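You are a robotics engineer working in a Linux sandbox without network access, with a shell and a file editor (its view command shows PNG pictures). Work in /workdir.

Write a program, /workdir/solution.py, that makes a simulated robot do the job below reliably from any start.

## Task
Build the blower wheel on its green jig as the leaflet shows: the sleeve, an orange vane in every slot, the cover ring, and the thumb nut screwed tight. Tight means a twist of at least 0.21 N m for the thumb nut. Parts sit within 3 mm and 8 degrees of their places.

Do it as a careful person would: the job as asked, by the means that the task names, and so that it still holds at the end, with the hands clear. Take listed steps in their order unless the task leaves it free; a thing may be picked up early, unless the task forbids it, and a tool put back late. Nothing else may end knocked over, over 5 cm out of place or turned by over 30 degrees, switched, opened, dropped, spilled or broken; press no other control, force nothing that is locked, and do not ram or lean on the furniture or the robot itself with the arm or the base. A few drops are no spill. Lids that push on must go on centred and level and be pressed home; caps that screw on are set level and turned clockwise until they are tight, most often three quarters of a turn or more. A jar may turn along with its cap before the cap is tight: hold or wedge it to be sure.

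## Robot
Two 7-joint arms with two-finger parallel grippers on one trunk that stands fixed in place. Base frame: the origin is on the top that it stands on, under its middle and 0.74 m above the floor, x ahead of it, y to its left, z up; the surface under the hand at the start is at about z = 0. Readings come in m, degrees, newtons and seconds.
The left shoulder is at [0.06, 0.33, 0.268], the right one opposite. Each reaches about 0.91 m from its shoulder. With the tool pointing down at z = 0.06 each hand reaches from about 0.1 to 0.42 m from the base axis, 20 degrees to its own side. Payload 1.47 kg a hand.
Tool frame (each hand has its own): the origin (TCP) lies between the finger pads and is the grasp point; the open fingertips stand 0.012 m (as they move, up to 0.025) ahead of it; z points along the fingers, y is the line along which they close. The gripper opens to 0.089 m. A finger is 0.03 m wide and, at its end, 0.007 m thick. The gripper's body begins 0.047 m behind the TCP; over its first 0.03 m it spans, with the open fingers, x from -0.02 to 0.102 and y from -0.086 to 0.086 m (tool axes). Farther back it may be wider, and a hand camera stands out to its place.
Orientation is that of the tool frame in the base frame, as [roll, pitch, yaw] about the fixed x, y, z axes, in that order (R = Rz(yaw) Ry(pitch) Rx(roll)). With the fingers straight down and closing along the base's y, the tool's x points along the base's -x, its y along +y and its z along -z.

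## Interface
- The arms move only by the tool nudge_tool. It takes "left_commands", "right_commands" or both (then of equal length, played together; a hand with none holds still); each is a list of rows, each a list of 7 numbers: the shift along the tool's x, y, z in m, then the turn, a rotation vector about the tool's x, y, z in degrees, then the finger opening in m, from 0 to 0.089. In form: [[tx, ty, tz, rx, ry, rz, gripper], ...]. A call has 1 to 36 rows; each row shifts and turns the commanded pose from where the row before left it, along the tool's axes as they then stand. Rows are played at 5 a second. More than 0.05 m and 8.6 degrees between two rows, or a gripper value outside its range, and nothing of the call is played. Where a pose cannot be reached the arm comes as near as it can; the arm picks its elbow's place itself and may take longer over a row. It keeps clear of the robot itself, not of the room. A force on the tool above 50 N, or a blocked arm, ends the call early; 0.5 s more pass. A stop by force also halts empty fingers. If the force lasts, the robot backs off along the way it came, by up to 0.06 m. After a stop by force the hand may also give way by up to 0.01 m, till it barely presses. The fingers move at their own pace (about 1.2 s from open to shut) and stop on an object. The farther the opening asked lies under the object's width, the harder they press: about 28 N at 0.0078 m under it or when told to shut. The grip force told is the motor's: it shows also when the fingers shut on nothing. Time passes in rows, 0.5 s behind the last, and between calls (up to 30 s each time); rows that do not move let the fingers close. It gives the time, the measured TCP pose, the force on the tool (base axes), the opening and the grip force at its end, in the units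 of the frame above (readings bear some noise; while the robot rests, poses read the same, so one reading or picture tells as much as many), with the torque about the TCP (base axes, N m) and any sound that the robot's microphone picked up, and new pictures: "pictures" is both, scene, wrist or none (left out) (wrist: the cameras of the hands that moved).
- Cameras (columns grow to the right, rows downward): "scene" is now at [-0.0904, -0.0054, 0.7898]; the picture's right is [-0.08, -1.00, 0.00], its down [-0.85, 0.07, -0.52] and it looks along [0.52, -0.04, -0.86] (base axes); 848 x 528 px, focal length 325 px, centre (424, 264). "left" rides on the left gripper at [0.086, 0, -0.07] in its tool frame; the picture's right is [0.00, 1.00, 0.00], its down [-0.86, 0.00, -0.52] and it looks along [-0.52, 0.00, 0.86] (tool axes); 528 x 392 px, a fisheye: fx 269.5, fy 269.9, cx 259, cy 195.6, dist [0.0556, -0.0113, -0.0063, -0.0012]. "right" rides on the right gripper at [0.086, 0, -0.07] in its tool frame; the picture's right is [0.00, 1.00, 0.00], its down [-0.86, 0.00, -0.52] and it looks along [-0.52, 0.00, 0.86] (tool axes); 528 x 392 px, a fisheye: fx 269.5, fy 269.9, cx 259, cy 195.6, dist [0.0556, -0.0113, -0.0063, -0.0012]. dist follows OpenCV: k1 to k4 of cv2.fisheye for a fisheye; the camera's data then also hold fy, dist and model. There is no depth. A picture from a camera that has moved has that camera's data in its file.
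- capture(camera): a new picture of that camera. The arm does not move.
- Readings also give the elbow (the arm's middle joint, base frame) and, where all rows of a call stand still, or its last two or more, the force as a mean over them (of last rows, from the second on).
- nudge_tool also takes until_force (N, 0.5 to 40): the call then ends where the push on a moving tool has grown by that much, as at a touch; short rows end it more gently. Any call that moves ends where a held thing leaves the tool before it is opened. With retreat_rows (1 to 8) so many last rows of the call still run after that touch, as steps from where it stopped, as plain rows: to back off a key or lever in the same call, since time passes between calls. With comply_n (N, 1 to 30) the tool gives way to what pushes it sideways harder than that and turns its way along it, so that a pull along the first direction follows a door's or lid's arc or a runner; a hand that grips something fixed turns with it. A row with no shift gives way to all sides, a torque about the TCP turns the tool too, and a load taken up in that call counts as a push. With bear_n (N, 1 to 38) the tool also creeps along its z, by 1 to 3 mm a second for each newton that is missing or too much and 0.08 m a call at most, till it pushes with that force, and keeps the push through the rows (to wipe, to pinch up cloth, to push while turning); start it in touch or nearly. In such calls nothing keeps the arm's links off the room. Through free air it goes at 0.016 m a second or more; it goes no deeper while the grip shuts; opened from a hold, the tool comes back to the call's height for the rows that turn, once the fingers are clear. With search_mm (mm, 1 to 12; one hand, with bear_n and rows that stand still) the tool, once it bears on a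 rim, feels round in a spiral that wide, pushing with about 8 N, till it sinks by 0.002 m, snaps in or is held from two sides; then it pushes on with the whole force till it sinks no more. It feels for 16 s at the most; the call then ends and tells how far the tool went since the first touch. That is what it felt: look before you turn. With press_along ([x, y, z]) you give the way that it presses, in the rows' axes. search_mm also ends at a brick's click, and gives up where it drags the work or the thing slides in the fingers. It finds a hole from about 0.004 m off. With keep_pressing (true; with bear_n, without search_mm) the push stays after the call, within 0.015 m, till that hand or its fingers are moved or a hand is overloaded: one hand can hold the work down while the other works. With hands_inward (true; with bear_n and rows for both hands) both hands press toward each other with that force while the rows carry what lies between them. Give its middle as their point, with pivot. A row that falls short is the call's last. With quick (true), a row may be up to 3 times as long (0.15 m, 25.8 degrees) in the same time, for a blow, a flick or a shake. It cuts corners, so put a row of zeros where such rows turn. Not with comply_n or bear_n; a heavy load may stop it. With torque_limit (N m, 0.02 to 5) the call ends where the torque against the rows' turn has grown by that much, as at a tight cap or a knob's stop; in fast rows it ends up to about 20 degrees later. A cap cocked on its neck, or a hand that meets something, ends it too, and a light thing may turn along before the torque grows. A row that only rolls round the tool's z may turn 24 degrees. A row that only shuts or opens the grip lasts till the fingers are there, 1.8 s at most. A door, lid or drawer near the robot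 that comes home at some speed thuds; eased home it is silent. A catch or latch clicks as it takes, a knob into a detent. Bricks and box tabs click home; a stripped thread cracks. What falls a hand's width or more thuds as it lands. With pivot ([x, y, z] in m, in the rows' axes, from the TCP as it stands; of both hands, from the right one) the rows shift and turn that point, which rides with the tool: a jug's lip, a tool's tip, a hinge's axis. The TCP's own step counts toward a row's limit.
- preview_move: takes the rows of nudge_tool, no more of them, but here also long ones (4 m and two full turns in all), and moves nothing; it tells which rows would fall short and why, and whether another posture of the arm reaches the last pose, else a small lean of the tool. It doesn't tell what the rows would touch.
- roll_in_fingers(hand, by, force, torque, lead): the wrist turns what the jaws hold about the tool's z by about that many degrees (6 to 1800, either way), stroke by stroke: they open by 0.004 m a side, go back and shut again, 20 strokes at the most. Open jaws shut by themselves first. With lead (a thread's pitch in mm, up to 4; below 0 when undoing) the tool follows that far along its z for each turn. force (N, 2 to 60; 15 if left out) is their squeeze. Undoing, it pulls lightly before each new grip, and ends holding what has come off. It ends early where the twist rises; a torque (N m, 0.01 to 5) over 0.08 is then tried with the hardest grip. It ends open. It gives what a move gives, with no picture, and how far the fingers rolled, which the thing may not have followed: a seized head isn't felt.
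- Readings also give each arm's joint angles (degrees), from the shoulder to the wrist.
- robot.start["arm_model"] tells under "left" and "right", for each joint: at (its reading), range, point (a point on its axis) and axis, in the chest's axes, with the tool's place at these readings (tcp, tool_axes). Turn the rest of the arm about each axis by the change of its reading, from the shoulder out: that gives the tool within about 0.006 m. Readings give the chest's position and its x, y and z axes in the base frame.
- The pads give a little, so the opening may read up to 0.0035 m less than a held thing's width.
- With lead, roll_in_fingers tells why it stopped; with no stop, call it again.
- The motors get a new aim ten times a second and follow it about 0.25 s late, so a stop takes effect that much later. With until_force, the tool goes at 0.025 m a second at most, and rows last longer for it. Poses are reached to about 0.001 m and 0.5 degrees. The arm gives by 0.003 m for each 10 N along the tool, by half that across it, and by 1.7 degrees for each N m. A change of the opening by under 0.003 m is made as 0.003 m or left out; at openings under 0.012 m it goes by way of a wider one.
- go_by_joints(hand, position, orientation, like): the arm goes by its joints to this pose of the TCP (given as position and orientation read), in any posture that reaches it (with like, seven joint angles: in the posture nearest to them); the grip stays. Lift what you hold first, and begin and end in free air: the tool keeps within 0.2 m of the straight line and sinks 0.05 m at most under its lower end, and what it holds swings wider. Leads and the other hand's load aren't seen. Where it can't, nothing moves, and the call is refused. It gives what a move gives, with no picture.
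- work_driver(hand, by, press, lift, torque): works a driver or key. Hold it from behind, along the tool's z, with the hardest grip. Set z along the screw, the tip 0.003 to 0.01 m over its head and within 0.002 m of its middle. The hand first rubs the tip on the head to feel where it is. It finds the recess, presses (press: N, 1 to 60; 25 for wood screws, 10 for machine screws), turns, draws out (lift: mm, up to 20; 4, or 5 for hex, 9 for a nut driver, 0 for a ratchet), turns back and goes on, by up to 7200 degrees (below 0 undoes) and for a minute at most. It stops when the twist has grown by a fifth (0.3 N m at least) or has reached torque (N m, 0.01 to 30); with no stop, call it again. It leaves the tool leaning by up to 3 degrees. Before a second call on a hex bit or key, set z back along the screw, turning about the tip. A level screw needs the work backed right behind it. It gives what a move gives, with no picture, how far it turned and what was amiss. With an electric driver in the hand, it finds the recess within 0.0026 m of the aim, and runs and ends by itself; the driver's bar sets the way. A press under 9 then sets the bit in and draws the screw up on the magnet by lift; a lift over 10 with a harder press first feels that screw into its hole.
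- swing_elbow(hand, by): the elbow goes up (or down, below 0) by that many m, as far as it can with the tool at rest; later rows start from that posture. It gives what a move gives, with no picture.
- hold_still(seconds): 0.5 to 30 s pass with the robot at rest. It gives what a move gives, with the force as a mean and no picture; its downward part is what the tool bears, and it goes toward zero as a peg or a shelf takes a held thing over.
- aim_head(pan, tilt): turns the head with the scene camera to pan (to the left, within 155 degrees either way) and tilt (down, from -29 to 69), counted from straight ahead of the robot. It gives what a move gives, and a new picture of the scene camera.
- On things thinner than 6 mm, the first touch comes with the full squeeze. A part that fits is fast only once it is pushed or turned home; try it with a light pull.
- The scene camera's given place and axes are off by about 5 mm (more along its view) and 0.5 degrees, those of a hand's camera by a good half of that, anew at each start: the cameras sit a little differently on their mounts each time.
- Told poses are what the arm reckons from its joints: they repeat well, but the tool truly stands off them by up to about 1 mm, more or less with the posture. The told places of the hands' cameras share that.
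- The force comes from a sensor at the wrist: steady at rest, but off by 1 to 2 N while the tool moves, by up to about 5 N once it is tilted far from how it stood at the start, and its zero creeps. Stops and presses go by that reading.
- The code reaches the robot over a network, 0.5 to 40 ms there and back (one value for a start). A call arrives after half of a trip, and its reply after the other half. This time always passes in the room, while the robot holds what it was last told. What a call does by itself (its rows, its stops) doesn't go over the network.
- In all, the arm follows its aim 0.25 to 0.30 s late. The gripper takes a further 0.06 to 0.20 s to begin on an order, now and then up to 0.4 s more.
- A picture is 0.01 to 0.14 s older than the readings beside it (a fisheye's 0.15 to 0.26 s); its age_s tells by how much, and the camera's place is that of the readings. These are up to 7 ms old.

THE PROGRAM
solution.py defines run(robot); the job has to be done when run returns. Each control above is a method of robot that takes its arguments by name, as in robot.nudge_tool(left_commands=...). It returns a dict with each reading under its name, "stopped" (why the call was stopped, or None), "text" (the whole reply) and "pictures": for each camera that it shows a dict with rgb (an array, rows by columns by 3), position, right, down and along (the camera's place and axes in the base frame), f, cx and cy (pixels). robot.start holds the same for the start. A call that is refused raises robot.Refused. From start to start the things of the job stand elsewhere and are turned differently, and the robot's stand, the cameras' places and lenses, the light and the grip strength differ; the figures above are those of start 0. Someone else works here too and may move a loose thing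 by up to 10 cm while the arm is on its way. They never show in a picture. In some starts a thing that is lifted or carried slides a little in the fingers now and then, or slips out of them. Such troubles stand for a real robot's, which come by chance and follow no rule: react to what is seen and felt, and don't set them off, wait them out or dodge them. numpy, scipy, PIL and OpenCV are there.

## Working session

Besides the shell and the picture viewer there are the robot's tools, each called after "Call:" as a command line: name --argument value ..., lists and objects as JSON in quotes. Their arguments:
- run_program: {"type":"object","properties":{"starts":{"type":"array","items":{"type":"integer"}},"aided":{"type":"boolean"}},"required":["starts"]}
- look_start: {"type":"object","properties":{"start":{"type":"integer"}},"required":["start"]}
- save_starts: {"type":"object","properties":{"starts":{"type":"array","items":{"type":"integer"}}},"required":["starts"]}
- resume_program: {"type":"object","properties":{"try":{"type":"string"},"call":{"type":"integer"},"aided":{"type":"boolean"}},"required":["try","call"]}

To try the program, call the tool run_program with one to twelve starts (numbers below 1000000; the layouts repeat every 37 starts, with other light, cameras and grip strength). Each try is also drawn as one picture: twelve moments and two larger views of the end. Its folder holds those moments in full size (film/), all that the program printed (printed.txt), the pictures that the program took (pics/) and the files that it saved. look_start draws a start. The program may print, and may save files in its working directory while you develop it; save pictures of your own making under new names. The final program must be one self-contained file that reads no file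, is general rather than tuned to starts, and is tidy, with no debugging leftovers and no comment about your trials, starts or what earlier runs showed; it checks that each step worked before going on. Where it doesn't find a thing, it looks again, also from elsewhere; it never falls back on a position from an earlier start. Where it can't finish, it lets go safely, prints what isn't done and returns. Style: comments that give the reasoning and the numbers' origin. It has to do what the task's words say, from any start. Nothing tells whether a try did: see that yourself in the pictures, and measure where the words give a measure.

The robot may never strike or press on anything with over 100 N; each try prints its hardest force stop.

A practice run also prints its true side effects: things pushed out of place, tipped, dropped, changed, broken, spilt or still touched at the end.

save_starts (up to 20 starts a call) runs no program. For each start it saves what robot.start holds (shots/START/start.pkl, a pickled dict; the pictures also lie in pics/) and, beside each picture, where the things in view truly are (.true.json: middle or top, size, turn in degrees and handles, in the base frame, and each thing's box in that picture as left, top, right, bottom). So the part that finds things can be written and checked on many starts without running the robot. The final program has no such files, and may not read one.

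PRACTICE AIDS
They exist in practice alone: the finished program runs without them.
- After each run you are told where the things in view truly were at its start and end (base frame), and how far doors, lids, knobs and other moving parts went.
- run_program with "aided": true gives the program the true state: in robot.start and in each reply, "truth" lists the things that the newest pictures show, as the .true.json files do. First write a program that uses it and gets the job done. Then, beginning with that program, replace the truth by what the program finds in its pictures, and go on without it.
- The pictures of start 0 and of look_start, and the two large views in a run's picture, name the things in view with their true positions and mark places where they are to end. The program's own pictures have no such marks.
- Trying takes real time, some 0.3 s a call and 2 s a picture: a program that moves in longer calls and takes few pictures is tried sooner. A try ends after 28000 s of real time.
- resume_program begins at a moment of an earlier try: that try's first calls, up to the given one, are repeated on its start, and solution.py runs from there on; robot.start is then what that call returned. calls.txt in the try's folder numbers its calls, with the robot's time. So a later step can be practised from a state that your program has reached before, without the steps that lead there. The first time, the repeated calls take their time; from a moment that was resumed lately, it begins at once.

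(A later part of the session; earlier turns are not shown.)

```bash
cd /workdir; sed -n 1,420p dev/p1_vision.py
```

```text
"""Build the blower wheel on its jig: sleeve, twelve vanes, cover ring, thumb nut.

The right arm does the work and its hand camera does the measuring. The camera's mount is
first calibrated on the wheel's disc. Every part is looked at just before it is gripped,
looked at again in the fingers, and lowered by feel; its seat is checked by depth and by eye.
Lengths are in m, angles in degrees, places in the base frame (the table is z = 0).
"""
from dataclasses import dataclass, replace
from itertools import product

import cv2
import numpy as np
from scipy.optimize import least_squares, minimize
from scipy.spatial.transform import Rotation
import pickle, time  # dev
np.set_printoptions(suppress=True, linewidth=200, precision=4)  # dev
LOG = open('log.txt', 'w', buffering=1)  # dev
def log(*a): print(*a, file=LOG)  # dev
def mm(v): return np.round(np.asarray(v, float) * 1000, 2)  # dev
CALLS = [0]; LAST = [None]  # dev
class Counted:  # dev
    def __init__(s, r): s._r = r  # dev
    def __getattr__(s, n):  # dev
        a = getattr(s._r, n)  # dev
        if n in ('start', 'Refused'): return a  # dev
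        def f(**k): CALLS[0] += 1; return a(**k)  # dev
        return f  # dev
def save(reply, b, tag):  # dev
    log(f'  {CALLS[0]} look', tag); LAST[0] = reply.get('truth')  # dev
    d = dict(tag=tag, place=b.hand.felt_place, axes=b.hand.felt_axes, mount=b.mount, disc=b.disc, turn=b.turn, rack=b.rack, leaflet=b.leaflet, racked=list(b.racked), filled=list(b.filled), loose={k.name: v for k, v in b.loose.items()}, truth=reply.get('truth'))  # dev
    p = dict(reply['pictures']['right']); d['png'] = cv2.imencode('.png', p.pop('rgb'))[1]; d['pic'] = p  # dev
    pickle.dump(d, open(f'm{CALLS[0]:03d}.pkl', 'wb'))  # dev

# The kit's sizes, measured in hand camera pictures and by touch.
DISC_RADIUS, DISC_TOP = 0.075, 0.025
SPINDLE_TOP = 0.097
SLOTS, SLOT_RADIUS, SLOT_SLANT = 12, 0.058, 35.0  # slant: against the disc's radius
POCKET_TOP = 0.032  # each slot is a raised pocket with a 1.2 mm chamfer all round
VANE_WIDTH, VANE_THICK, VANE_HEIGHT = 0.026, 0.002, 0.042
VANE_HOLD = 0.0145  # how far the fingertips reach down past a vane's top
RACK_FLOOR, RACK_TOP = 0.006, 0.014
RACK_PITCH = 0.056, 0.038  # three pockets along the vanes' width, four across
RACK_PLATE = 0.156, 0.139
POCKET = 0.031, 0.007  # outside length and width, in the rack and on the disc
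LEAFLET_WIDTH, LEAFLET_HEIGHT, LEAFLET_RUN, LEAFLET_DEPTH = 0.42, 0.265, 0.134, 0.193


@dataclass(frozen=True)
class Part:
    """A part with a bore that goes onto the spindle."""
    name: str
    radius: float  # of the round top that the fingers take
    height: float
    seat: float  # height of its foot in the finished wheel
    hold: float  # how far the fingertips reach down past its top


SLEEVE = Part("sleeve", 0.009, 0.042, DISC_TOP, 0.020)
RING = Part("cover ring", 0.011, 0.017, DISC_TOP + 0.042, 0.012)
NUT = Part("thumb nut", 0.0145, 0.014, DISC_TOP + 0.042 + 0.017, 0.011)
BORE = 0.0043  # radius; the spindle's is 0.004
RING_INNER, RING_OUTER, RING_PLATE = 0.050, 0.075, 0.003

# The part of the table where the kit can lie: x from, x to, y from, y to.
BENCH = (-0.02, 0.58, -0.62, 0.28)
UP = np.array([0.0, 0.0, 1.0])


def heading(angle):
    """Level unit vectors at these angles from the base's x."""
    a = np.radians(angle)
    return np.stack([np.cos(a), np.sin(a), np.zeros_like(a)], -1)


def bearing(v):
    return float(np.degrees(np.arctan2(v[1], v[0])))


def wrap(angle, period=360.0):
    return (angle + period / 2) % period - period / 2


def at_height(p, z):
    return np.array([p[0], p[1], z], float)


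def apart(a, b):
    return float(np.hypot(a[0] - b[0], a[1] - b[1]))


@dataclass(frozen=True)
class Box:
    """A thing's middle, its axes as columns and its half sizes along them."""
    middle: np.ndarray
    axes: np.ndarray
    half: np.ndarray

    def miss(self, origin, rays):
        """By how much rays of sight pass the box's outline; below 0 they go through it."""
        normals = np.cross(rays[:, None], self.axes.T)
        normals /= np.linalg.norm(normals, axis=-1, keepdims=True) + 1e-9
        return (abs(normals @ (self.middle - origin)) - abs(normals @ self.axes) @ self.half).max(1)

    def face(self, axis, side):
        """Points spread over one face, 0.5 mm apart."""
        steps = [[side * half] if k == axis else np.arange(0.00025 - half, half, 0.0005) for k, half in enumerate(self.half)]
        return self.middle + np.stack(np.meshgrid(*steps), -1).reshape(-1, 3) @ self.axes.T


def standing(foot, direction, size=(VANE_WIDTH, VANE_THICK, VANE_HEIGHT)):
    axes = np.column_stack([heading(direction), heading(direction + 90), UP])
    return Box(foot + size[2] / 2 * UP, axes, np.array(size) / 2)


def lying(middle, direction, size=(VANE_WIDTH, VANE_THICK, VANE_HEIGHT)):
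    """A box whose third axis lies level in this direction."""
    return Box(middle, np.column_stack([heading(direction + 90), UP, heading(direction)]), np.array(size) / 2)


# ------------------------------------------------------------------ seeing

class View:
    """One picture with its camera's geometry and the colour maps made from it."""

    def __init__(self, picture, mount=None):
        self.told_origin = np.array(picture["position"], float)
        axes = np.column_stack([picture["right"], picture["down"], picture["along"]])
        self.told_axes = Rotation.from_matrix(axes).as_matrix()
        self.focal = np.array([picture["f"], picture.get("fy", picture["f"])])
        self.centre = np.array([picture["cx"], picture["cy"]])
        self.dist = picture["dist"] if picture.get("model") == "fisheye" else None
        self.set_mount(np.zeros(6) if mount is None else mount)

        # Most of any picture is grey (table, walls, robot), which tells the colour cast.
        rgb = np.asarray(picture["rgb"], np.float32)
        flat = rgb[::4, ::4].reshape(-1, 3)
        grey = flat[(np.ptp(flat, axis=1) < 0.25 * flat[:, 1]) & (flat[:, 1] > 50)]
        if len(grey):
            rgb = rgb / np.median(grey / grey[:, 1:2], axis=0)
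        r, g, b = np.moveaxis(rgb, -1, 0)
        self.light = (r + g) / 2  # the parts are warm, the table is bluish
        self.warmth, self.redness = r - b, r - g
        self.tint = np.clip((r - g) / (r + 15), 0.05, 0.4)  # as redness, but shadows hardly change it
        # The steel sleeve is grey; this map dims the beige disc and ring to about the table's level.
        self.steel = self.light * np.float32(np.interp((r - b) / (self.light + 15), (0.06, 0.13), (1.0, 0.45)))
        # Typical colours: vane (140, 65, 25), nut (160, 120, 30), jig (45, 100, 60).
        self.orange = np.float32((r - g > 0.34 * r) & (r - b > 0.58 * r) & (g - b > 0.1 * r) & (r > 35))
        self.yellow = np.float32((r - g < 0.36 * r) & (g - b > 0.32 * r) & (r > g) & (r > 40))
        self.green = np.float32((g - r > 0.25 * g) & (g - b > 0.2 * g) & (g > 25))

    def set_mount(self, mount):
        """Correct the told pose by a shift and a rotation vector in the camera's own axes."""
        self.origin = self.told_origin + self.told_axes @ mount[:3]
        self.axes = self.told_axes @ Rotation.from_rotvec(mount[3:]).as_matrix()

    def _stretch(self, angle):
        return np.polyval([*self.dist[::-1], 1.0], angle ** 2)

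    def pixels(self, points):
        q = (np.asarray(points, float) - self.origin) @ self.axes
        if self.dist is None:
            return q[..., :2] / np.maximum(q[..., 2:], 1e-6) * self.focal + self.centre
        off = np.hypot(q[..., 0], q[..., 1]) + 1e-12
        angle = np.minimum(np.arctan2(off, q[..., 2]), 1.35)  # the lens model ends there
        return q[..., :2] * (angle * self._stretch(angle) / off)[..., None] * self.focal + self.centre

    def rays(self, pixels):
        m = (np.asarray(pixels, float) - self.centre) / self.focal
        if self.dist is None:
            return np.concatenate([m, np.ones_like(m[..., :1])], -1) @ self.axes.T
        off = np.hypot(m[..., 0], m[..., 1]) + 1e-12
        angle = off
        for _ in range(10):
            angle = off / self._stretch(angle)
        q = np.concatenate([m * (np.sin(angle) / off)[..., None], np.cos(angle)[..., None]], -1)
        return q @ self.axes.T

    def on_plane(self, pixels, point, normal=UP):
        rays = self.rays(pixels)
        return self.origin + rays * (((point - self.origin) @ normal) / (rays @ normal))[..., None]

    def sample(self, image, points, outside=0.0):
        """Values of one of the colour maps where these points show."""
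        uv = self.pixels(points).astype(np.float32)
        grid = uv.reshape(-1, uv.shape[-2], 2)
        values = cv2.remap(image, grid[..., 0], grid[..., 1], cv2.INTER_LINEAR, borderValue=outside)
        return values.reshape(uv.shape[:-1])


def level_grid(area, z, step):
    x, y = np.meshgrid(np.arange(area[0], area[1], step), np.arange(area[2], area[3], step), indexing="ij")
    return np.stack([x, y, np.full_like(x, z)], -1)


def square(p, half):
    return p[0] - half, p[0] + half, p[1] - half, p[1] + half


def shifted(image, step, radius, count=12):
    """Copies of a top view, each read this far off in one of several directions."""
    size = image.shape[::-1]
    return np.array([cv2.warpAffine(image, np.float32([[1, 0, -dy], [0, 1, -dx]]), size)
                     for dx, dy, _ in heading(np.arange(count) * 360 / count) * radius / step])


def peaks(score, grid, least, spacing, most=6):
    score, found = score.copy(), []
    while len(found) < most and score.max() > least:
        i = np.unravel_index(score.argmax(), score.shape)
        found.append((float(score[i]), grid[i]))
        score[np.linalg.norm(grid - grid[i], axis=-1) < spacing] = -np.inf
    return found


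def spot_jig(view):
    """The jig's middle to about a centimetre: a green collar round something that is not."""
    step = 0.003
    grid = level_grid(BENCH, 0.012, step)
    green = view.sample(view.green, grid)
    collar = shifted(cv2.dilate(green, np.ones((3, 3))), step, 0.079, 36).mean(0)
    score = collar - shifted(green, step, 0.05).mean(0)
    found = peaks(cv2.GaussianBlur(score, (0, 0), 1), grid, 0.3, 0.1, 1)
    return found[0][1] if found else None


def spot_part(view, part, area=BENCH):
    """Places where the part may stand, best first: rings brighter than their inside and outside."""
    if part is RING:
        z, step, radii, least = RING_PLATE, 0.003, (0.040, 0.062, 0.084), 0.25
    elif part is NUT:
        z, step, radii, least = part.height, 0.0015, (0.0, 0.0095, 0.024), 0.4
    else:
        z, step, radii, least = part.height, 0.001, (0.001, 0.0066, 0.0125), 0.06
    grid = level_grid(area, z, step)
    light = np.log(view.sample(view.light, grid, 255.0) + 15)
    image = view.sample(view.yellow, grid) if part is NUT else light
    inner, band, outer = (shifted(image, step, r) for r in radii)
    if part is NUT:
        # A nut printed on the leaflet has paper round it, which is brighter than the nut.
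        paper = np.median(shifted(light, step, radii[2]) - shifted(light, step, radii[1]), axis=0) > 0.35
        score = cv2.GaussianBlur(band.mean(0) - outer.mean(0), (0, 0), 1) - paper
    else:
        # Spokes, glints and neighbours may spoil a few directions, the ring's more than the sleeve's.
        score = np.sort(np.minimum(band - inner, band - outer), axis=0)[4 if part is RING else 1]
    return [(s, at_height(p, part.height)) for s, p in peaks(score, grid, least, 2 * radii[1])]


def edge_offsets(profiles, offsets, blur=2.5):
    """Where each row of values falls most steeply, and by how much it falls there."""
    smooth = cv2.GaussianBlur(np.float32(profiles), (0, 1), blur)
    fall = -np.gradient(smooth, axis=1)
    best = np.clip(np.nan_to_num(fall[:, 2:-2]).argmax(1) + 2, 2, len(offsets) - 3)
    rows = np.arange(len(fall))
    a, b, c = (fall[rows, best + k] for k in (-1, 0, 1))
    fine = np.clip(0.5 * (a - c) / np.minimum(a - 2 * b + c, -1e-6), -1, 1)
    return offsets[best] + fine * (offsets[1] - offsets[0]), b * blur * 2.5


def circle_edge(view, image, centre, radius, reach, sign=1, axes=np.eye(3), count=60):
    """Points on a circle's edge where the image falls (sign 1) or rises (-1) outward."""
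    spokes = heading(np.arange(count) * 360 / count) @ axes.T
    offsets = np.linspace(-reach, reach, 41)
    profiles = view.sample(image, centre + spokes[:, None] * (radius + offsets)[:, None], np.nan)
    found, fall = edge_offsets(sign * profiles, offsets)
    good = np.isfinite(profiles).all(1) & (fall > 0.3 * np.percentile(np.nan_to_num(fall), 75)) & (fall > 2)
    return (centre + spokes * (radius + found)[:, None])[good]


def fit_circles(view, centre, circles, axes=np.eye(3)):
    """Fit circles (image, height over centre, radius, sign) that share one axis.

    Returns the middle and, for each circle, the share of it that lies where it should.
    """
    centre, shares = np.array(centre, float), []
    for reach, slack in ((0.0025, 0.0006), (0.002, 0.0003), (0.0015, 0.0002)):
        edges = [(circle_edge(view, image, centre + axes[:, 2] * dz, radius, reach, sign, axes) - centre) @ axes
                 for image, dz, radius, sign in circles]
        if sum(map(len, edges)) < 20:
            return centre, [0.0] * len(circles)

        def misses(shift):
            return [np.linalg.norm(e[:, :2] - shift, axis=1) - c[2] for e, c in zip(edges, circles)]

        shift = least_squares(lambda s: np.concatenate(misses(s)) / slack, [0.0, 0.0],
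                              loss="cauchy", x_scale=0.001).x
        shares = [float((abs(m) < 0.0006).sum() / 60) for m in misses(shift)]
        centre = centre + axes[:, :2] @ shift
    return centre, shares


def bore_score(view, grid, step):
    """How much each place looks like a bore: darker than nearly all that is round it."""
    light = np.log(view.sample(view.light, grid, 255.0) + 15)
    return np.sort(shifted(light, step, 0.0064), axis=0)[1] - shifted(light, step, 0.0022).mean(0)


def measure_top(view, part, guess, within=0.010, axes=np.eye(3)):
    """The middle of the part's top face near the guess, and how well its bore and its outline fit.

    The dark bore shows against any background; the outline does not.
    """
    step = 0.0005
    grid = guess + level_grid(square((0, 0), within + 0.008), 0.0, step) @ axes.T
    score = bore_score(view, grid, step)
    score[np.linalg.norm(grid - guess, axis=-1) > within] = 0
    if score.max() < 0.15:
        return guess, 0.0, 0.0
    outline = view.warmth if part is NUT else view.light
    centre, shares = fit_circles(view, grid.reshape(-1, 3)[score.argmax()],
                                 [(view.light, 0, BORE, -1), (outline, 0, part.radius, 1)], axes)
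    return centre, *shares


def spoke_angle(view, centre):
    """Direction of one of the ring's three spokes; centre is the middle of its plate."""
    angles = np.arange(0.0, 360.0)
    points = centre + heading(angles)[:, None] * np.linspace(0.028, 0.045, 8)[:, None]
    light = view.sample(view.light, points).mean(1)
    folded = np.median(light.reshape(3, 120), axis=0)
    return bearing((np.maximum(folded - np.percentile(folded, 80), 0) @ heading(3 * angles[:120]))) / 3


def slot_pose(centre, turn, k):
    """Middle of slot k's floor and the direction of its length."""
    angle = turn + 360 / SLOTS * k
    return at_height(centre, DISC_TOP) + SLOT_RADIUS * heading(angle), angle + SLOT_SLANT


def slot_profiles(view, centre, turn, k, along, across):
    middle, direction = slot_pose(centre, turn, k)
    # The dark mouth of a slot lies under its chamfer.
    points = (at_height(middle, POCKET_TOP - 0.001) + heading(direction) * along[:, None, None]
              + heading(direction + 90) * across[:, None])
    return points, view.sample(view.light, points, np.nan)


def disc_turn(view, centre):
    """How the ring of slots is turned, to about half a degree: where it lies darkest."""
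    turns = np.arange(-15, 15, 0.5)
    along, across = np.linspace(-0.011, 0.011, 8), np.array([-0.0023, 0.0, 0.0023])
    darkness = [np.nanmean([slot_profiles(view, centre, t, k, along, across)[1] @ [1, -2, 1] for k in range(SLOTS)])
                for t in turns]
    return float(turns[np.argmax(darkness)])


def slot_marks(view, centre, turn, slots):
    """(slot, pixel) pairs on the dark middle lines of those slots that show well."""
    marks = []
    across = np.linspace(-0.005, 0.005, 101)
    offsets = across[25:-25]
    kernel = np.where(abs(offsets) < 0.0012, -1.0, 0.0) + np.where(abs(abs(offsets) - 0.0018) < 0.0006, 1.0, 0.0)
    for k in slots:
        middle, direction = slot_pose(centre, turn, k)
        sight = view.origin - middle
        if abs(sight @ heading(direction + 90)) > 0.5 * sight[2]:
            continue  # seen too much from the side, where a lit wall shifts the dark line
        for half in (-0.007, 0.007):
            points, light = slot_profiles(view, centre, turn, k, half + np.linspace(-0.004, 0.004, 9), across)
            profile = light.mean(0)
            if not np.isfinite(profile).all() or view.sample(view.tint, points).mean(0).max() > 0.22:
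                continue  # outside the picture, or behind a vane
            i = int(np.convolve(profile, kernel - kernel.mean(), "valid").argmax())
            if 0 < i < len(offsets) - 1 and profile[25 + i] < 0.8 * np.percentile(profile, 80):
                marks.append((k, view.pixels(points[4, 25 + i])))
    return marks


def fit_disc(views, centre, turn, mount, slots=range(SLOTS), calibrate=False):
    """Fit the disc's rim and slots in these views; with calibrate, the camera's mount too.

    Returns the middle, the turn, the mount and the share of rim points that fit.
    """
    x = np.r_[centre[:2], np.radians(turn), mount]
    free = np.arange(9 if calibrate else 3)
    prior = np.r_[x[:3], np.zeros(6)]
    # The mount is said to be off by some 3 mm and 0.3 degrees; a known disc stays
    # within 1 mm, but has 2 degrees of play on its jig.
    spread = np.r_[(0.02, 0.02, 0.1) if calibrate else (0.001, 0.001, 0.04), [0.004] * 3, [0.006] * 3]
    share = 0.0
    for reach in (0.012, 0.005, 0.002, 0.002) if calibrate else (0.003, 0.002):
        seen = []
        for view in views:
            view.set_mount(x[3:])
            rim = circle_edge(view, view.light, at_height(x, DISC_TOP), DISC_RADIUS, reach, count=120)
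            marks = slot_marks(view, x[:2], np.degrees(x[2]), slots) if reach < 0.003 else []
            seen.append((view, view.pixels(rim), marks))

        def misses(values):
            x[free] = values
            rims, lines = [], [np.zeros(0)]
            for view, rim, marks in seen:
                view.set_mount(x[3:])
                rims.append(np.linalg.norm(view.on_plane(rim, DISC_TOP * UP)[:, :2] - x[:2], axis=1) - DISC_RADIUS)
                if marks:
                    angles = np.degrees(x[2]) + 360 / SLOTS * np.array([k for k, _ in marks])
                    points = view.on_plane(np.array([uv for _, uv in marks]), (POCKET_TOP - 0.001) * UP)
                    off = points - at_height(x, 0) - SLOT_RADIUS * heading(angles)
                    lines.append((off * heading(angles + SLOT_SLANT + 90)).sum(1))
            return np.concatenate(rims), np.concatenate(lines)

        def costs(values):
            # Stray points count ever less; neighbouring points err together, hence the 0.3.
            off = np.concatenate(misses(values)) / (reach / 10)
            return np.r_[0.3 * np.sign(off) * np.sqrt(np.log1p(off ** 2)), ((x - prior) / spread)[free]]

        fit = least_squares(costs, x[free].copy(), x_scale=0.001)
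        share = float((abs(misses(fit.x)[0]) < 0.0005).sum() / (120 * len(views)))
        if calibrate and reach == 0.005:
            x[2] = prior[2] = np.radians(disc_turn(views[0], x[:2]))
    return at_height(x, DISC_TOP), float(np.degrees(x[2])), x[3:], share


def rack_feet(pose):
    """Middles of the vanes' feet in a rack at this x, y and direction."""
    along, across = np.meshgrid(RACK_PITCH[0] * np.arange(-1, 2), RACK_PITCH[1] * np.arange(-1.5, 2))
    return (at_height(pose, RACK_FLOOR) + along.reshape(-1, 1) * heading(pose[2])
            + across.reshape(-1, 1) * heading(pose[2] + 90))


def vane_shows(view, foot, direction):
```

```bash
cd /workdir; sed -n 420,709p dev/p1_vision.py
```

```text
def vane_shows(view, foot, direction):
    """How much of an upright vane's upper half is orange there (0 to 1); nan outside the picture."""
    face = (foot + np.linspace(0.022, VANE_HEIGHT - 0.003, 6)[:, None, None] * UP
            + np.linspace(-0.010, 0.010, 7)[:, None] * heading(direction))
    return float(view.sample(view.orange, face, np.nan).mean())


def vane_contrast(view, feet, direction):
    """How much redder the picture is just inside the upright vanes' outlines than just outside."""
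    u, n = heading(direction), heading(direction + 90)
    sight = feet + 0.03 * UP - view.origin
    facing, ahead = np.sign(sight @ n)[:, None], np.sign(sight @ u)[:, None]
    steps = np.linspace(-1, 1, 5)[:, None, None]
    # The outline runs along the far top edge and two diagonally opposite upright edges.
    corner = VANE_WIDTH / 2 * ahead * u - VANE_THICK / 2 * facing * n
    edges = [(feet + VANE_HEIGHT * UP + VANE_THICK / 2 * facing * n + 0.010 * steps * u, u, UP)]
    edges += [(feet + end * corner + (0.027 + 0.011 * steps) * UP, UP, end * corner) for end in (1, -1)]
    total = 0.0
    for points, run, outward in edges:
        normal = np.cross(sight, run)
        normal *= np.sign((normal * outward).sum(1, keepdims=True)) / np.linalg.norm(normal, axis=1, keepdims=True)
        margin = normal * np.linalg.norm(sight, axis=1, keepdims=True) * 1.2 / view.focal[0]
        fall = view.sample(view.redness, points - margin, np.nan) - view.sample(view.redness, points + margin, np.nan)
        # Seen edge on, a vane is a mere line.
        total += np.nansum(fall * (abs(sight @ n) > 0.2 * np.linalg.norm(sight, axis=1)))
    return total


def fit_rack(views, free):
    """x, y and direction of the rack, or None; free(points) tells where on the table it can be."""
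    step = 0.002
    grid = level_grid(BENCH, 0.0, step)
    heights = np.linspace(RACK_TOP + 0.004, RACK_FLOOR + VANE_HEIGHT - 0.003, 5)
    # Over a vane's foot it is orange at every height.
    solid = sum(np.min([view.sample(view.orange, grid + z * UP) for z in heights], axis=0) for view in views)
    solid = cv2.GaussianBlur(np.float32(solid * free(grid)), (0, 0), 1)
    best = (0.0, None)
    for direction in range(-90, 90, 3):
        points = rack_feet((0, 0, direction))[:, None] + np.linspace(-0.01, 0.01, 5)[:, None] * heading(direction)
        kernel = np.zeros((101, 101), np.float32)
        kernel[tuple(np.round(points[..., :2].reshape(-1, 2) / step).astype(int).T + 50)] = 1
        score = cv2.filter2D(solid, -1, kernel, borderType=cv2.BORDER_CONSTANT)
        if score.max() > best[0]:
            best = (score.max(), np.r_[grid.reshape(-1, 3)[score.argmax(), :2], direction])
    if best[0] < 2:
        return None
    return minimize(lambda p: -sum(vane_contrast(view, rack_feet(p), p[2]) for view in views), best[1],
                    method="Nelder-Mead", options={"initial_simplex": best[1] + np.r_[[[0, 0, 0]], np.diag([0.002, 0.002, 1.5])],
                                                   "xatol": 1e-4, "maxfev": 120}).x


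def vane_corner(view, corner, axes):
    """How far a held vane's near lower corner lies from where it is expected, along the tool's y and z.

    The camera sees the vane edge on, as a red stripe that ends at that corner.
    """
    across, down = np.linspace(-0.004, 0.004, 41), np.linspace(-0.016, 0.024, 161)
    image = view.sample(view.tint, corner + across[:, None, None] * axes[:, 1] + down[:, None] * axes[:, 2])
    stripe = image[:, down < -0.009].mean(1)
    stripe = stripe - np.percentile(stripe, 20)
    if stripe.max() < 0.1:
        return None
    y = np.average(across, weights=np.maximum(stripe - stripe.max() / 2, 0))
    return np.array([y, edge_offsets(image[None, abs(across - y) < 0.0012].mean(1), down, blur=4)[0][0]])


def meeting(lines, near):
    """Where these lines of sight (origin, direction) pass nearest to each other; near decides if they do not."""
    def misses(p):
        return np.r_[np.ravel([np.cross(ray, p - origin) / np.linalg.norm(ray) for origin, ray in lines]), 0.05 * (p - near)]

    return least_squares(misses, near).x


def spot_bores(views, near, reach):
    """Places, at any height, where two of the three views show a bore; best first."""
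    grids = np.array([level_grid(square(near, reach), z, 0.001) for z in np.arange(0.014, 0.11, 0.003)])
    score = np.array([np.median([bore_score(view, grid, 0.001) for view in views], axis=0) for grid in grids])
    return [top for _, top in peaks(score, grids, 0.1, 0.015)]


def fit_upright(views, part, near):
    """The middle of the part's top, at whatever height, if it stands upright near this place; or None."""
    for top in [at_height(near, part.height)] + spot_bores(views, near, 0.06):
        # The first round finds the height; in the second, bore and outline must both fit there.
        for judge in (max, min):
            fits = [(view.origin, *measure_top(view, part, top, 0.012)) for view in views]
            lines = [(origin, seen - origin) for origin, seen, *shares in fits if judge(shares) > 0.5]
            top = meeting(lines, top)
        if len(lines) > 1 and top[2] > part.height - 0.004:
            log('NOTE upright', mm(top), [(round(b, 2), round(o, 2)) for _, _, b, o in fits])  # dev
            return top
    return None


def fit_fallen_ring(views, near, seated):
    """The middle of the hub's top and the axes of a ring that lies on anything near this place, or is seated; or None."""
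    logs = [np.log(view.light + 15) for view in views]
    spokes = heading(np.arange(0, 360, 6))

    def tilted(tilt):
        return Rotation.from_rotvec([*tilt, 0]).as_matrix()

    def contrast(top, tilt, margin):
        """How much brighter the band is than what lies just outside and just inside it."""
        radii = np.array([RING_OUTER - margin, RING_INNER + margin, RING_OUTER + margin, RING_INNER - margin])
        points = top + (radii[:, None, None] * spokes + (RING_PLATE - RING.height) * UP) @ tilted(tilt).T
        light = np.array([view.sample(image, points, np.nan) for view, image in zip(views, logs)])
        return np.clip(np.nan_to_num(light[:, :2] - light[:, 2:]), -0.3, 0.3).mean()

    # The hub's bore tells the place, the band round it the tilt.
    tops = [seated] + spot_bores(views, near, 0.1)  # on the spindle, the bore is filled
    tilts = [tilt for tilt in product(np.arange(-1, 1.01, 0.1), repeat=2) if np.hypot(*tilt) < 1.05]
    top, tilt = max(product(tops, tilts), key=lambda guess: contrast(*guess, 0.004))
    for margin in (0.003, 0.0015):
        fits = [(view.origin, *measure_top(view, RING, top, 0.004, tilted(tilt))) for view in views]
        top = meeting([(origin, seen - origin) for origin, seen, bore, _ in fits if bore > 0.4], top)
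        tilt = minimize(lambda t: -contrast(top, t, margin), tilt, method="Nelder-Mead",
                        options={"initial_simplex": tilt + np.array([[0, 0], [0.05, 0], [0, 0.05]]), "maxfev": 60}).x
    log('NOTE ring', mm(top), np.degrees(np.hypot(*tilt)).round(1), np.degrees(tilt).round(), round(contrast(top, tilt, 0.003), 2), [round(f[2], 2) for f in fits])  # dev
    return (top, tilted(tilt)) if contrast(top, tilt, 0.003) > 0.12 else None


def fit_fallen_nut(views, near):
    """Boxes through a nut that lies near this place, either way up, one for each way to grip it across."""
    lines = []
    grid = level_grid(square(near, 0.035), NUT.height / 2, 0.0005)
    for view in views:
        patches, _ = cv2.findContours(np.uint8(view.sample(view.yellow, grid) > 0.5), cv2.RETR_EXTERNAL, cv2.CHAIN_APPROX_NONE)
        for patch in sorted(patches, key=cv2.contourArea)[-1:]:
            # Flat, it nearly fills the circle round it; on its edge, a third of it.
            (column, row), radius = cv2.minEnclosingCircle(patch)
            if 0.9 < radius * 0.0005 / NUT.radius < 1.6 and cv2.contourArea(patch) > radius ** 2:
                lines.append((view.origin, grid[round(row), round(column)] - view.origin))
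    if len(lines) < 2:
        return []
    middle = meeting(lines, at_height(near, NUT.height / 2))
    log('NOTE nut', mm(middle))  # dev
    return [lying(middle, direction, (2 * NUT.radius, NUT.height, 0.004)) for direction in range(0, 180, 15)]


def spot_lying_sleeve(views, free, area=BENCH):
    """Places with a bright grey bar of the sleeve's size, best first; free(points) tells where it can be."""
    step, count = 0.003, 24

    def bar_score(view, grid):
        light = np.log(view.sample(view.steel, grid, 255.0) + 15)
        near, mid, far = (shifted(light, step, radius, count) for radius in (0.014, 0.021, 0.028))
        inside = np.minimum(light, np.minimum(near, np.roll(near, 12, axis=0)))
        # Beside it, at its corners and beyond its ends; one of the eight may touch a neighbour.
        outside = [np.roll(ring, k, axis=0) for ring, ks in ((near, (6, 18)), (mid, (3, 9, 15, 21)), (far, (0, 12))) for k in ks]
        return np.clip(inside - np.sort(outside, axis=0)[-2], 0, 0.5)

    # It lies on the table, or higher up on the rack or the disc.
    grids = np.array([level_grid(area, SLEEVE.radius + rise, step) for rise in (0.0, RACK_TOP, DISC_TOP + 0.003)])
    score = np.array([sum(bar_score(view, grid) for view in views).max(0) for grid in grids])
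    return [place for _, place in peaks(score * free(grids), grids, 0.3, 0.025, most=3)]


def fit_lying_sleeve(views, near, free):
    """The box round a sleeve that lies near this place, in a list that is empty if there is none."""
    logs = [np.log(view.steel + 15) for view in views]
    along = np.linspace(-0.018, 0.018, 9)[:, None]

    def contrast(pose, margin):
        """How much brighter it is inside the outline than outside: along both sides and at both ends."""
        middle, axis, falls = pose[:3], heading(pose[3]), []
        for view, image in zip(views, logs):
            across = np.cross(axis, middle - view.origin)
            across /= np.linalg.norm(across)
            edges = [(middle + along * axis + side * SLEEVE.radius * across, side * across) for side in (1, -1)]
            edges += [(middle + end * SLEEVE.height / 2 * axis + 0.8 * SLEEVE.radius * UP + along / 4 * across, end * axis) for end in (1, -1)]
            falls.append([np.clip(view.sample(image, p - margin * out) - view.sample(image, p + margin * out), -0.5, 0.5).mean()
                          for p, out in edges])
        return np.mean(falls, axis=0)

    poses = [np.r_[spot, direction] for spot in spot_lying_sleeve(views, free, square(near, 0.09)) for direction in range(0, 180, 10)]
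    if not poses:
        return []
    pose = max(poses, key=lambda p: contrast(p, 0.004).sum())
    for margin in (0.003, 0.0015):
        pose = minimize(lambda p: -contrast(p, margin).sum(), pose, method="Nelder-Mead",
                        options={"initial_simplex": pose + np.r_[np.zeros((1, 4)), np.diag([margin] * 3 + [4])], "maxfev": 200}).x
    log('NOTE sleeve', mm(pose[:3]), round(pose[3]), contrast(pose, 0.003).round(2))  # dev
    if contrast(pose, 0.003).min() < 0.2 or pose[2] < SLEEVE.radius / 2:
        return []
    return [lying(pose[:3], pose[3], (2 * SLEEVE.radius, 2 * SLEEVE.radius, SLEEVE.height))]


def stray_orange(view, vanes):
    """The picture's orange in two maps: what these vanes do not account for, and what they do."""
    rows, columns = np.nonzero(view.orange)
    rays = view.rays(np.c_[columns, rows])
    known = np.zeros_like(view.orange)
    known[rows, columns] = np.any([vane.miss(view.origin, rays) < 0.0018 for vane in vanes], axis=0)
    return view.orange - known, known


def spot_patches(views, images, free):
    """Places with a patch in these colour maps, one for each view; free(points) tells where it can be."""
    grid = level_grid(BENCH, 0.015, 0.003)
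    score = sum(cv2.blur(view.sample(image, grid), (7, 7)) for view, image in zip(views, images))
    return [place for _, place in peaks(score * free(grid), grid, 0.15, 0.05)]


def stray_outline(view, vanes, near):
    """Rays to the outline of the stray orange near this place, where its redness has fallen to a half."""
    stray, known = stray_orange(view, vanes)
    rows, columns = np.nonzero(stray)
    off = np.linalg.norm(np.cross(view.rays(np.c_[columns, rows]), near - view.origin), axis=1)
    # Only patches that reach close to the place count: the leaflet shows orange vanes too.
    patches = cv2.connectedComponents(np.uint8(stray))[1][rows, columns]
    stray[rows, columns] = np.isin(patches, patches[off < 0.02]) & (off < 0.05)
    core = cv2.erode(stray, np.ones((2, 2))) > 0
    if not core.any():
        return np.zeros((0, 3))
    excess = cv2.GaussianBlur(view.redness, (0, 0), 0.6) - 0.5 * np.median(view.redness[core])
    usable = (cv2.dilate(np.float32(core), np.ones((7, 7))) > 0) & (cv2.dilate(known, np.ones((5, 5))) == 0)
    points = []
    for step in np.eye(2, dtype=int):
        beyond = np.roll(excess, -step, axis=(0, 1))
        crossed = usable & (excess * beyond < 0)
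        points.append(np.argwhere(crossed) + (excess[crossed] / (excess - beyond)[crossed])[:, None] * step)
    return view.rays(np.concatenate(points)[:, ::-1])


def fit_stray_vane(views, vanes, near):
    """The vane whose outline fits the stray orange near this place, in a list that is empty if there is none."""
    outlines = [stray_outline(view, vanes, near) for view in views]
    if sum(map(len, outlines)) < 40:
        return []

    def placed(start, x):
        return replace(start, middle=x[:3], axes=Rotation.from_rotvec(x[3:]).as_matrix() @ start.axes)

    def misses(box):
        return np.concatenate([box.miss(view.origin, rays) for view, rays in zip(views, outlines)])

    def fit(start, slack):
        def costs(x):
            # Where something hides a part of the vane, the patch ends inside the outline;
            # where a second vane touches it, the patch goes on far beyond.
            off = np.minimum(misses(placed(start, x)), 0.006) / slack
            return np.sign(off) * np.sqrt(np.log1p(off ** 2) * np.where(off > 0, 1.0, 0.4))

        result = least_squares(costs, np.r_[start.middle, 0, 0, 0], x_scale=[0.002] * 3 + [0.1] * 3, max_nfev=15)
        return result.cost, placed(start, result.x)

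    middle = meeting([(view.origin, rays.mean(0)) for view, rays in zip(views, outlines) if len(rays)], near)
    starts = [placed(box, np.r_[middle, tilt @ box.axes.T]) for box in (lying(middle, a) for a in range(0, 180, 30))
              for tilt in np.pi / 4 * np.array([[0, 0, 0], [1, 0, 0], [-1, 0, 0], [2, 0, 0], [0, 0, 1], [0, 0, -1], [0, 0, 2]])]
    starts += [lying(middle + 0.014 * heading(side), a) for a in range(0, 180, 30) for side in range(0, 360, 60)]
    rough = sorted((fit(start, 0.002) for start in starts), key=lambda result: result[0])[:12]
    box = min((fit(box, 0.0006) for _, box in rough), key=lambda result: result[0])[1]
    on_outline = (abs(misses(box)) < 0.001).mean()
    orange = max(view.sample(view.orange, box.face(1, 0)).mean() for view in views)
    log('NOTE fit', mm(box.middle), 'len', box.axes[:, 2].round(2), 'n', box.axes[:, 1].round(2), round(on_outline, 2), round(orange, 2), list(map(len, outlines)))  # dev
    return [box] if on_outline > 0.38 and orange > 0.5 else []


def fit_leaflet(views, jig):
    """Middle of the leaflet's front foot and the direction it leans to, or None.

    It is a bright sheet behind the jig, so its outline is laid where inside outshines outside.
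    """
    half = LEAFLET_WIDTH / 2
    t = np.linspace(0.02, 0.98, 30)
    # Points along the foot and the lower part of both sides: across, share of the way up.
    border = np.r_[np.c_[(2 * t - 1) * half, 0 * t], np.c_[0 * t + half, t / 2], np.c_[0 * t - half, t / 2]]
    inward = np.repeat([[0, 1 / 0.3], [-1, 0], [1, 0]], len(t), axis=0)
    logs = [np.log(view.light + 15) for view in views]

    def contrast(poses, margin):
        poses = np.atleast_2d(poses)
        rise = heading(poses[:, 2]) * LEAFLET_RUN + LEAFLET_HEIGHT * UP
        total = 0.0
        for view, image in zip(views, logs):
            inside, outside = (view.sample(image, (poses * [1, 1, 0])[:, None] + b[:, 1:] * rise[:, None]
                                           + b[:, :1] * heading(poses[:, 2] + 90)[:, None], np.nan)
                               for b in (border + inward * margin, border - inward * margin))
            total = total + np.clip(np.nan_to_num(inside - outside), -0.6, 0.6).mean(1)
        return total

    poses = np.array([(x, y, a) for x in np.arange(jig[0] + 0.10, jig[0] + 0.33, 0.01)
                      for y in np.arange(jig[1] - 0.2, jig[1] + 0.2, 0.0125) for a in range(-20, 21, 4)])
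    best = poses[contrast(poses, 0.012).argmax()]
    fit = minimize(lambda p: -(contrast(p, 0.003) + contrast(p, 0.008))[0] / 2, best, method="Nelder-Mead",
                   options={"initial_simplex": best + np.r_[[[0, 0, 0]], np.diag([0.006, 0.008, 2])], "maxfev": 120})
    log('leaflet', fit.x, -fit.fun)  # dev
    return (at_height(fit.x, 0.0), float(fit.x[2])) if -fit.fun > 0.25 else None
```

```bash
cd /workdir; cat dev/p2_motion.py
```

```text
# ------------------------------------------------------------------ moving

SHOULDER = np.array([0.06, -0.33, 0.0])  # the right arm's foot
WIDE = 0.089  # the gripper's full opening
TIP = 0.025  # fingertips ahead of the TCP at openings up to 0.04
TRAVEL = 0.165  # TCP height at which a held vane or ring clears the spindle
# The elbow folds no further once the wrist is this near the shoulder's axis, so nearer
# places are reached by leaning the wrist outward. WRIST is its distance from the TCP.
FOLD, WRIST = 0.18, 0.265


DROP = dict(armed=False, plan={}, rng=None)  # dev
class Trouble(Exception):
    """A step did not work out."""


@dataclass(frozen=True)
class Pose:
    """A TCP place, the direction in which the camera lies from it, and the wrist's lean that way and sideways.

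    The yaw is not wrapped, so that it also tells how far the last joint is wound.
    """
    place: np.ndarray
    yaw: float
    lean: float = 0.0
    roll: float = 0.0

    @property
    def axes(self):
        return Rotation.from_euler("xyz", [180 + self.roll, self.lean, self.yaw], degrees=True).as_matrix()

    @property
    def winding(self):
        """About the last joint's angle, which ends at 175 degrees either way."""
        return bearing(self.place - SHOULDER) - self.yaw

    @property
    def wrist(self):
        return self.place - WRIST * self.axes[:, 2]

    @property
    def in_reach(self):
        return apart(self.wrist, SHOULDER) > FOLD and abs(self.winding) < 168

    @property
    def cramped(self):
        """With the wrist this near the shoulder (0.268 up), the folded arm may be blocked by the body."""
        return np.linalg.norm(self.wrist - at_height(SHOULDER, 0.268)) < 0.215

    def at(self, z):
        return replace(self, place=at_height(self.place, z))

    def moved(self, shift):
        return replace(self, place=self.place + shift)


def posed(place, axes, about):
    """The pose with these tool axes whose yaw is nearest to the one given."""
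    roll, lean, yaw = Rotation.from_matrix(axes).as_euler("xyz", degrees=True)
    return Pose(place, about + wrap(yaw - about), lean, wrap(roll - 180))


def unwound(place, yaw):
    """The same direction, given so that the last joint is wound least."""
    return bearing(place - SHOULDER) + wrap(yaw - bearing(place - SHOULDER))


def arc(start, goal, stride=1, shoulder=SHOULDER):
    """Poses on the way from start to goal that swing round the shoulder, not past it."""
    a, b = (np.array([apart(pose.place, shoulder), bearing(pose.place - shoulder), pose.place[2], pose.yaw, pose.lean, pose.roll])
            for pose in (start, goal))
    count = int(max(abs(b - a) / [0.04, 2.3 / max(a[0], b[0]), 0.04, 7.5, 7.5, 7.5]) / stride) + 1
    return [Pose(shoulder + r * heading(angle) + z * UP, *angles) for r, angle, z, *angles in np.linspace(a, b, count + 1)[1:]]


class Hand:
    """One arm. Rows are steps from the commanded pose, so that pose is kept track of here."""

    def __init__(self, robot, side):
        self.robot, self.side = robot, side
        self.mirror = 1 if side == "right" else -1  # the left arm and its joints are a mirror image
        self.shoulder = SHOULDER * [1, self.mirror, 1]
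        self.settle(robot.start)
        self.asked = min(self.opening, WIDE)
        self.denied = []  # goals that the arm did not get to, whatever the preview had said

    def take(self, reply):
        def reading(name):
            return np.array(reply[f"{self.side}_{name}"], float)

        self.felt_place = reading("position")
        self.felt_axes = Rotation.from_euler("xyz", reading("orientation"), degrees=True).as_matrix()
        self.force, self.opening = reading("wrist_force"), float(reading("opening"))
        self.last_joint = float(reading("joint angles")[6])
        self.reply, self.torque = reply, reading("ft_torque")  # dev

    def settle(self, reply):
        """After a call that did not end on its last row, go on from where the hand is."""
        self.take(reply)
        self.place, self.axes = self.felt_place, self.felt_axes
        self.pose = posed(self.place, self.axes, bearing(self.place - self.shoulder) - self.mirror * self.last_joint)

    def rows(self, poses, opening, step, turn_step=8.4):
        """Rows through the poses, and the track after each of them."""
        rows, ends, place, axes = [], [], self.place, self.axes
        for pose in poses:
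            turn = Rotation.from_matrix(axes.T @ pose.axes).as_rotvec()
            count = int(max(np.linalg.norm(pose.place - place) / step, np.degrees(np.linalg.norm(turn)) / turn_step)) + 1
            shift = (pose.place - place) / count
            for _ in range(count):
                rows.append([float(v) for v in (*(shift @ axes), *np.degrees(turn / count), opening)])
                place, axes = place + shift, axes @ Rotation.from_rotvec(turn / count).as_matrix()
                ends.append((place, axes, pose))
        return rows, ends

    def reaches(self, poses):
        rows, _ = self.rows(poses, self.asked, step=1.0, turn_step=90)
        text = self.robot.preview_move(**{self.side + "_commands": rows[:36]})["text"]
        self.text = text  # dev
        if "fall short" in text: log('   preview:', len(rows), text[:200].replace('\n', ' '))  # dev
        return "fall short" not in text

    def follow(self, poses, opening=None, rest=0, step=0.045, **options):
        """Go through the poses; returns why the hand stopped on the way, or None."""
        self.asked = self.asked if opening is None else opening
        rows, ends = self.rows(poses, self.asked, step)
        rows += [[0.0] * 6 + [self.asked]] * rest
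        ends += [(self.place, self.axes, self.pose) if not ends else ends[-1]] * rest
        if DROP['armed'] and len(rows) > 8 and ('until_force' in options or DROP['rng'].random() < 0.55):  # dev
            DROP['armed'] = False; k = int(DROP['rng'].integers(0, len(rows) - 6)); rows = rows[:k] + [r[:6] + [self.opening + 0.008] for r in rows[k:k + 3]]  # dev
            for first in range(0, len(rows), 36): self.robot.nudge_tool(right_commands=rows[first:first + 36], **options)  # dev
            self.settle(self.robot.nudge_tool(right_commands=[[0.0] * 7] * 2)); log('NOTE dev drop', k, mm(self.place), self.opening)  # dev
            raise Trouble('dev')  # dev
        for first in range(0, len(rows), 36):
            reply = self.robot.nudge_tool(**{self.side + "_commands": rows[first:first + 36]}, **options)
            self.take(reply)
            self.place, self.axes, self.pose = ends[:first + 36][-1]
            miss = self.felt_place - self.place
            askew = Rotation.from_matrix(self.axes.T @ self.felt_axes).as_rotvec()
            if np.linalg.norm(askew) > 0.03 and not reply['stopped'] or (np.linalg.norm(miss) > 0.02 and not reply['stopped']): log('NOTE askew', np.degrees(askew).round(1), reply['text'][:260].replace('\n', ' '))  # dev
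            log(f"  {CALLS[0]} t={reply['time_s']:.0f} p={mm(self.felt_place)} y={self.pose.yaw:.0f} l={self.pose.lean:.0f} e={mm(miss).round(1)} F={self.force} T={self.torque} op={self.opening} q7={reply[self.side + '_joint angles'][6]}", (reply['stopped'] or '')[:150])  # dev
            free = np.linalg.norm(self.force) < 2.5  # a loaded arm gives, but its commanded pose stays
            short = np.linalg.norm(miss) > (0.006 if free else 0.02) or np.degrees(np.linalg.norm(askew)) > 6
            if reply["stopped"] or "bear_n" in options or short:
                self.settle(reply)
                if short and "out of reach" in reply["text"]:
                    self.denied += poses[-1:]
                if "left the tool" in (reply["stopped"] or ""):
                    raise Trouble("it slipped out of the fingers")
                return reply["stopped"] or (None if "bear_n" in options else "the arm fell short")
            # Each move ends some 0.3 mm off by chance, so a reading corrects the track only in part.
            if free:
                self.place = self.place + 0.35 * miss
                self.axes = self.axes @ Rotation.from_rotvec(0.35 * askew).as_matrix()
        return None

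    def go(self, *poses, **options):
        """A move through free air, where any stop is a trouble."""
        stop = self.follow(poses, **options)
        if stop:
            raise Trouble(f"a move was cut short ({stop})")

    def lower(self, pose, force=4.0, step=0.002):
        """Feel the way to the pose; returns how far above it the hand met something."""
        stop = self.follow([pose], step=step, until_force=force)
        return max(self.felt_place[2] - pose.place[2], 0.0) if stop else 0.0

    def grip(self, opening):
        self.follow([], opening, rest=2)
```

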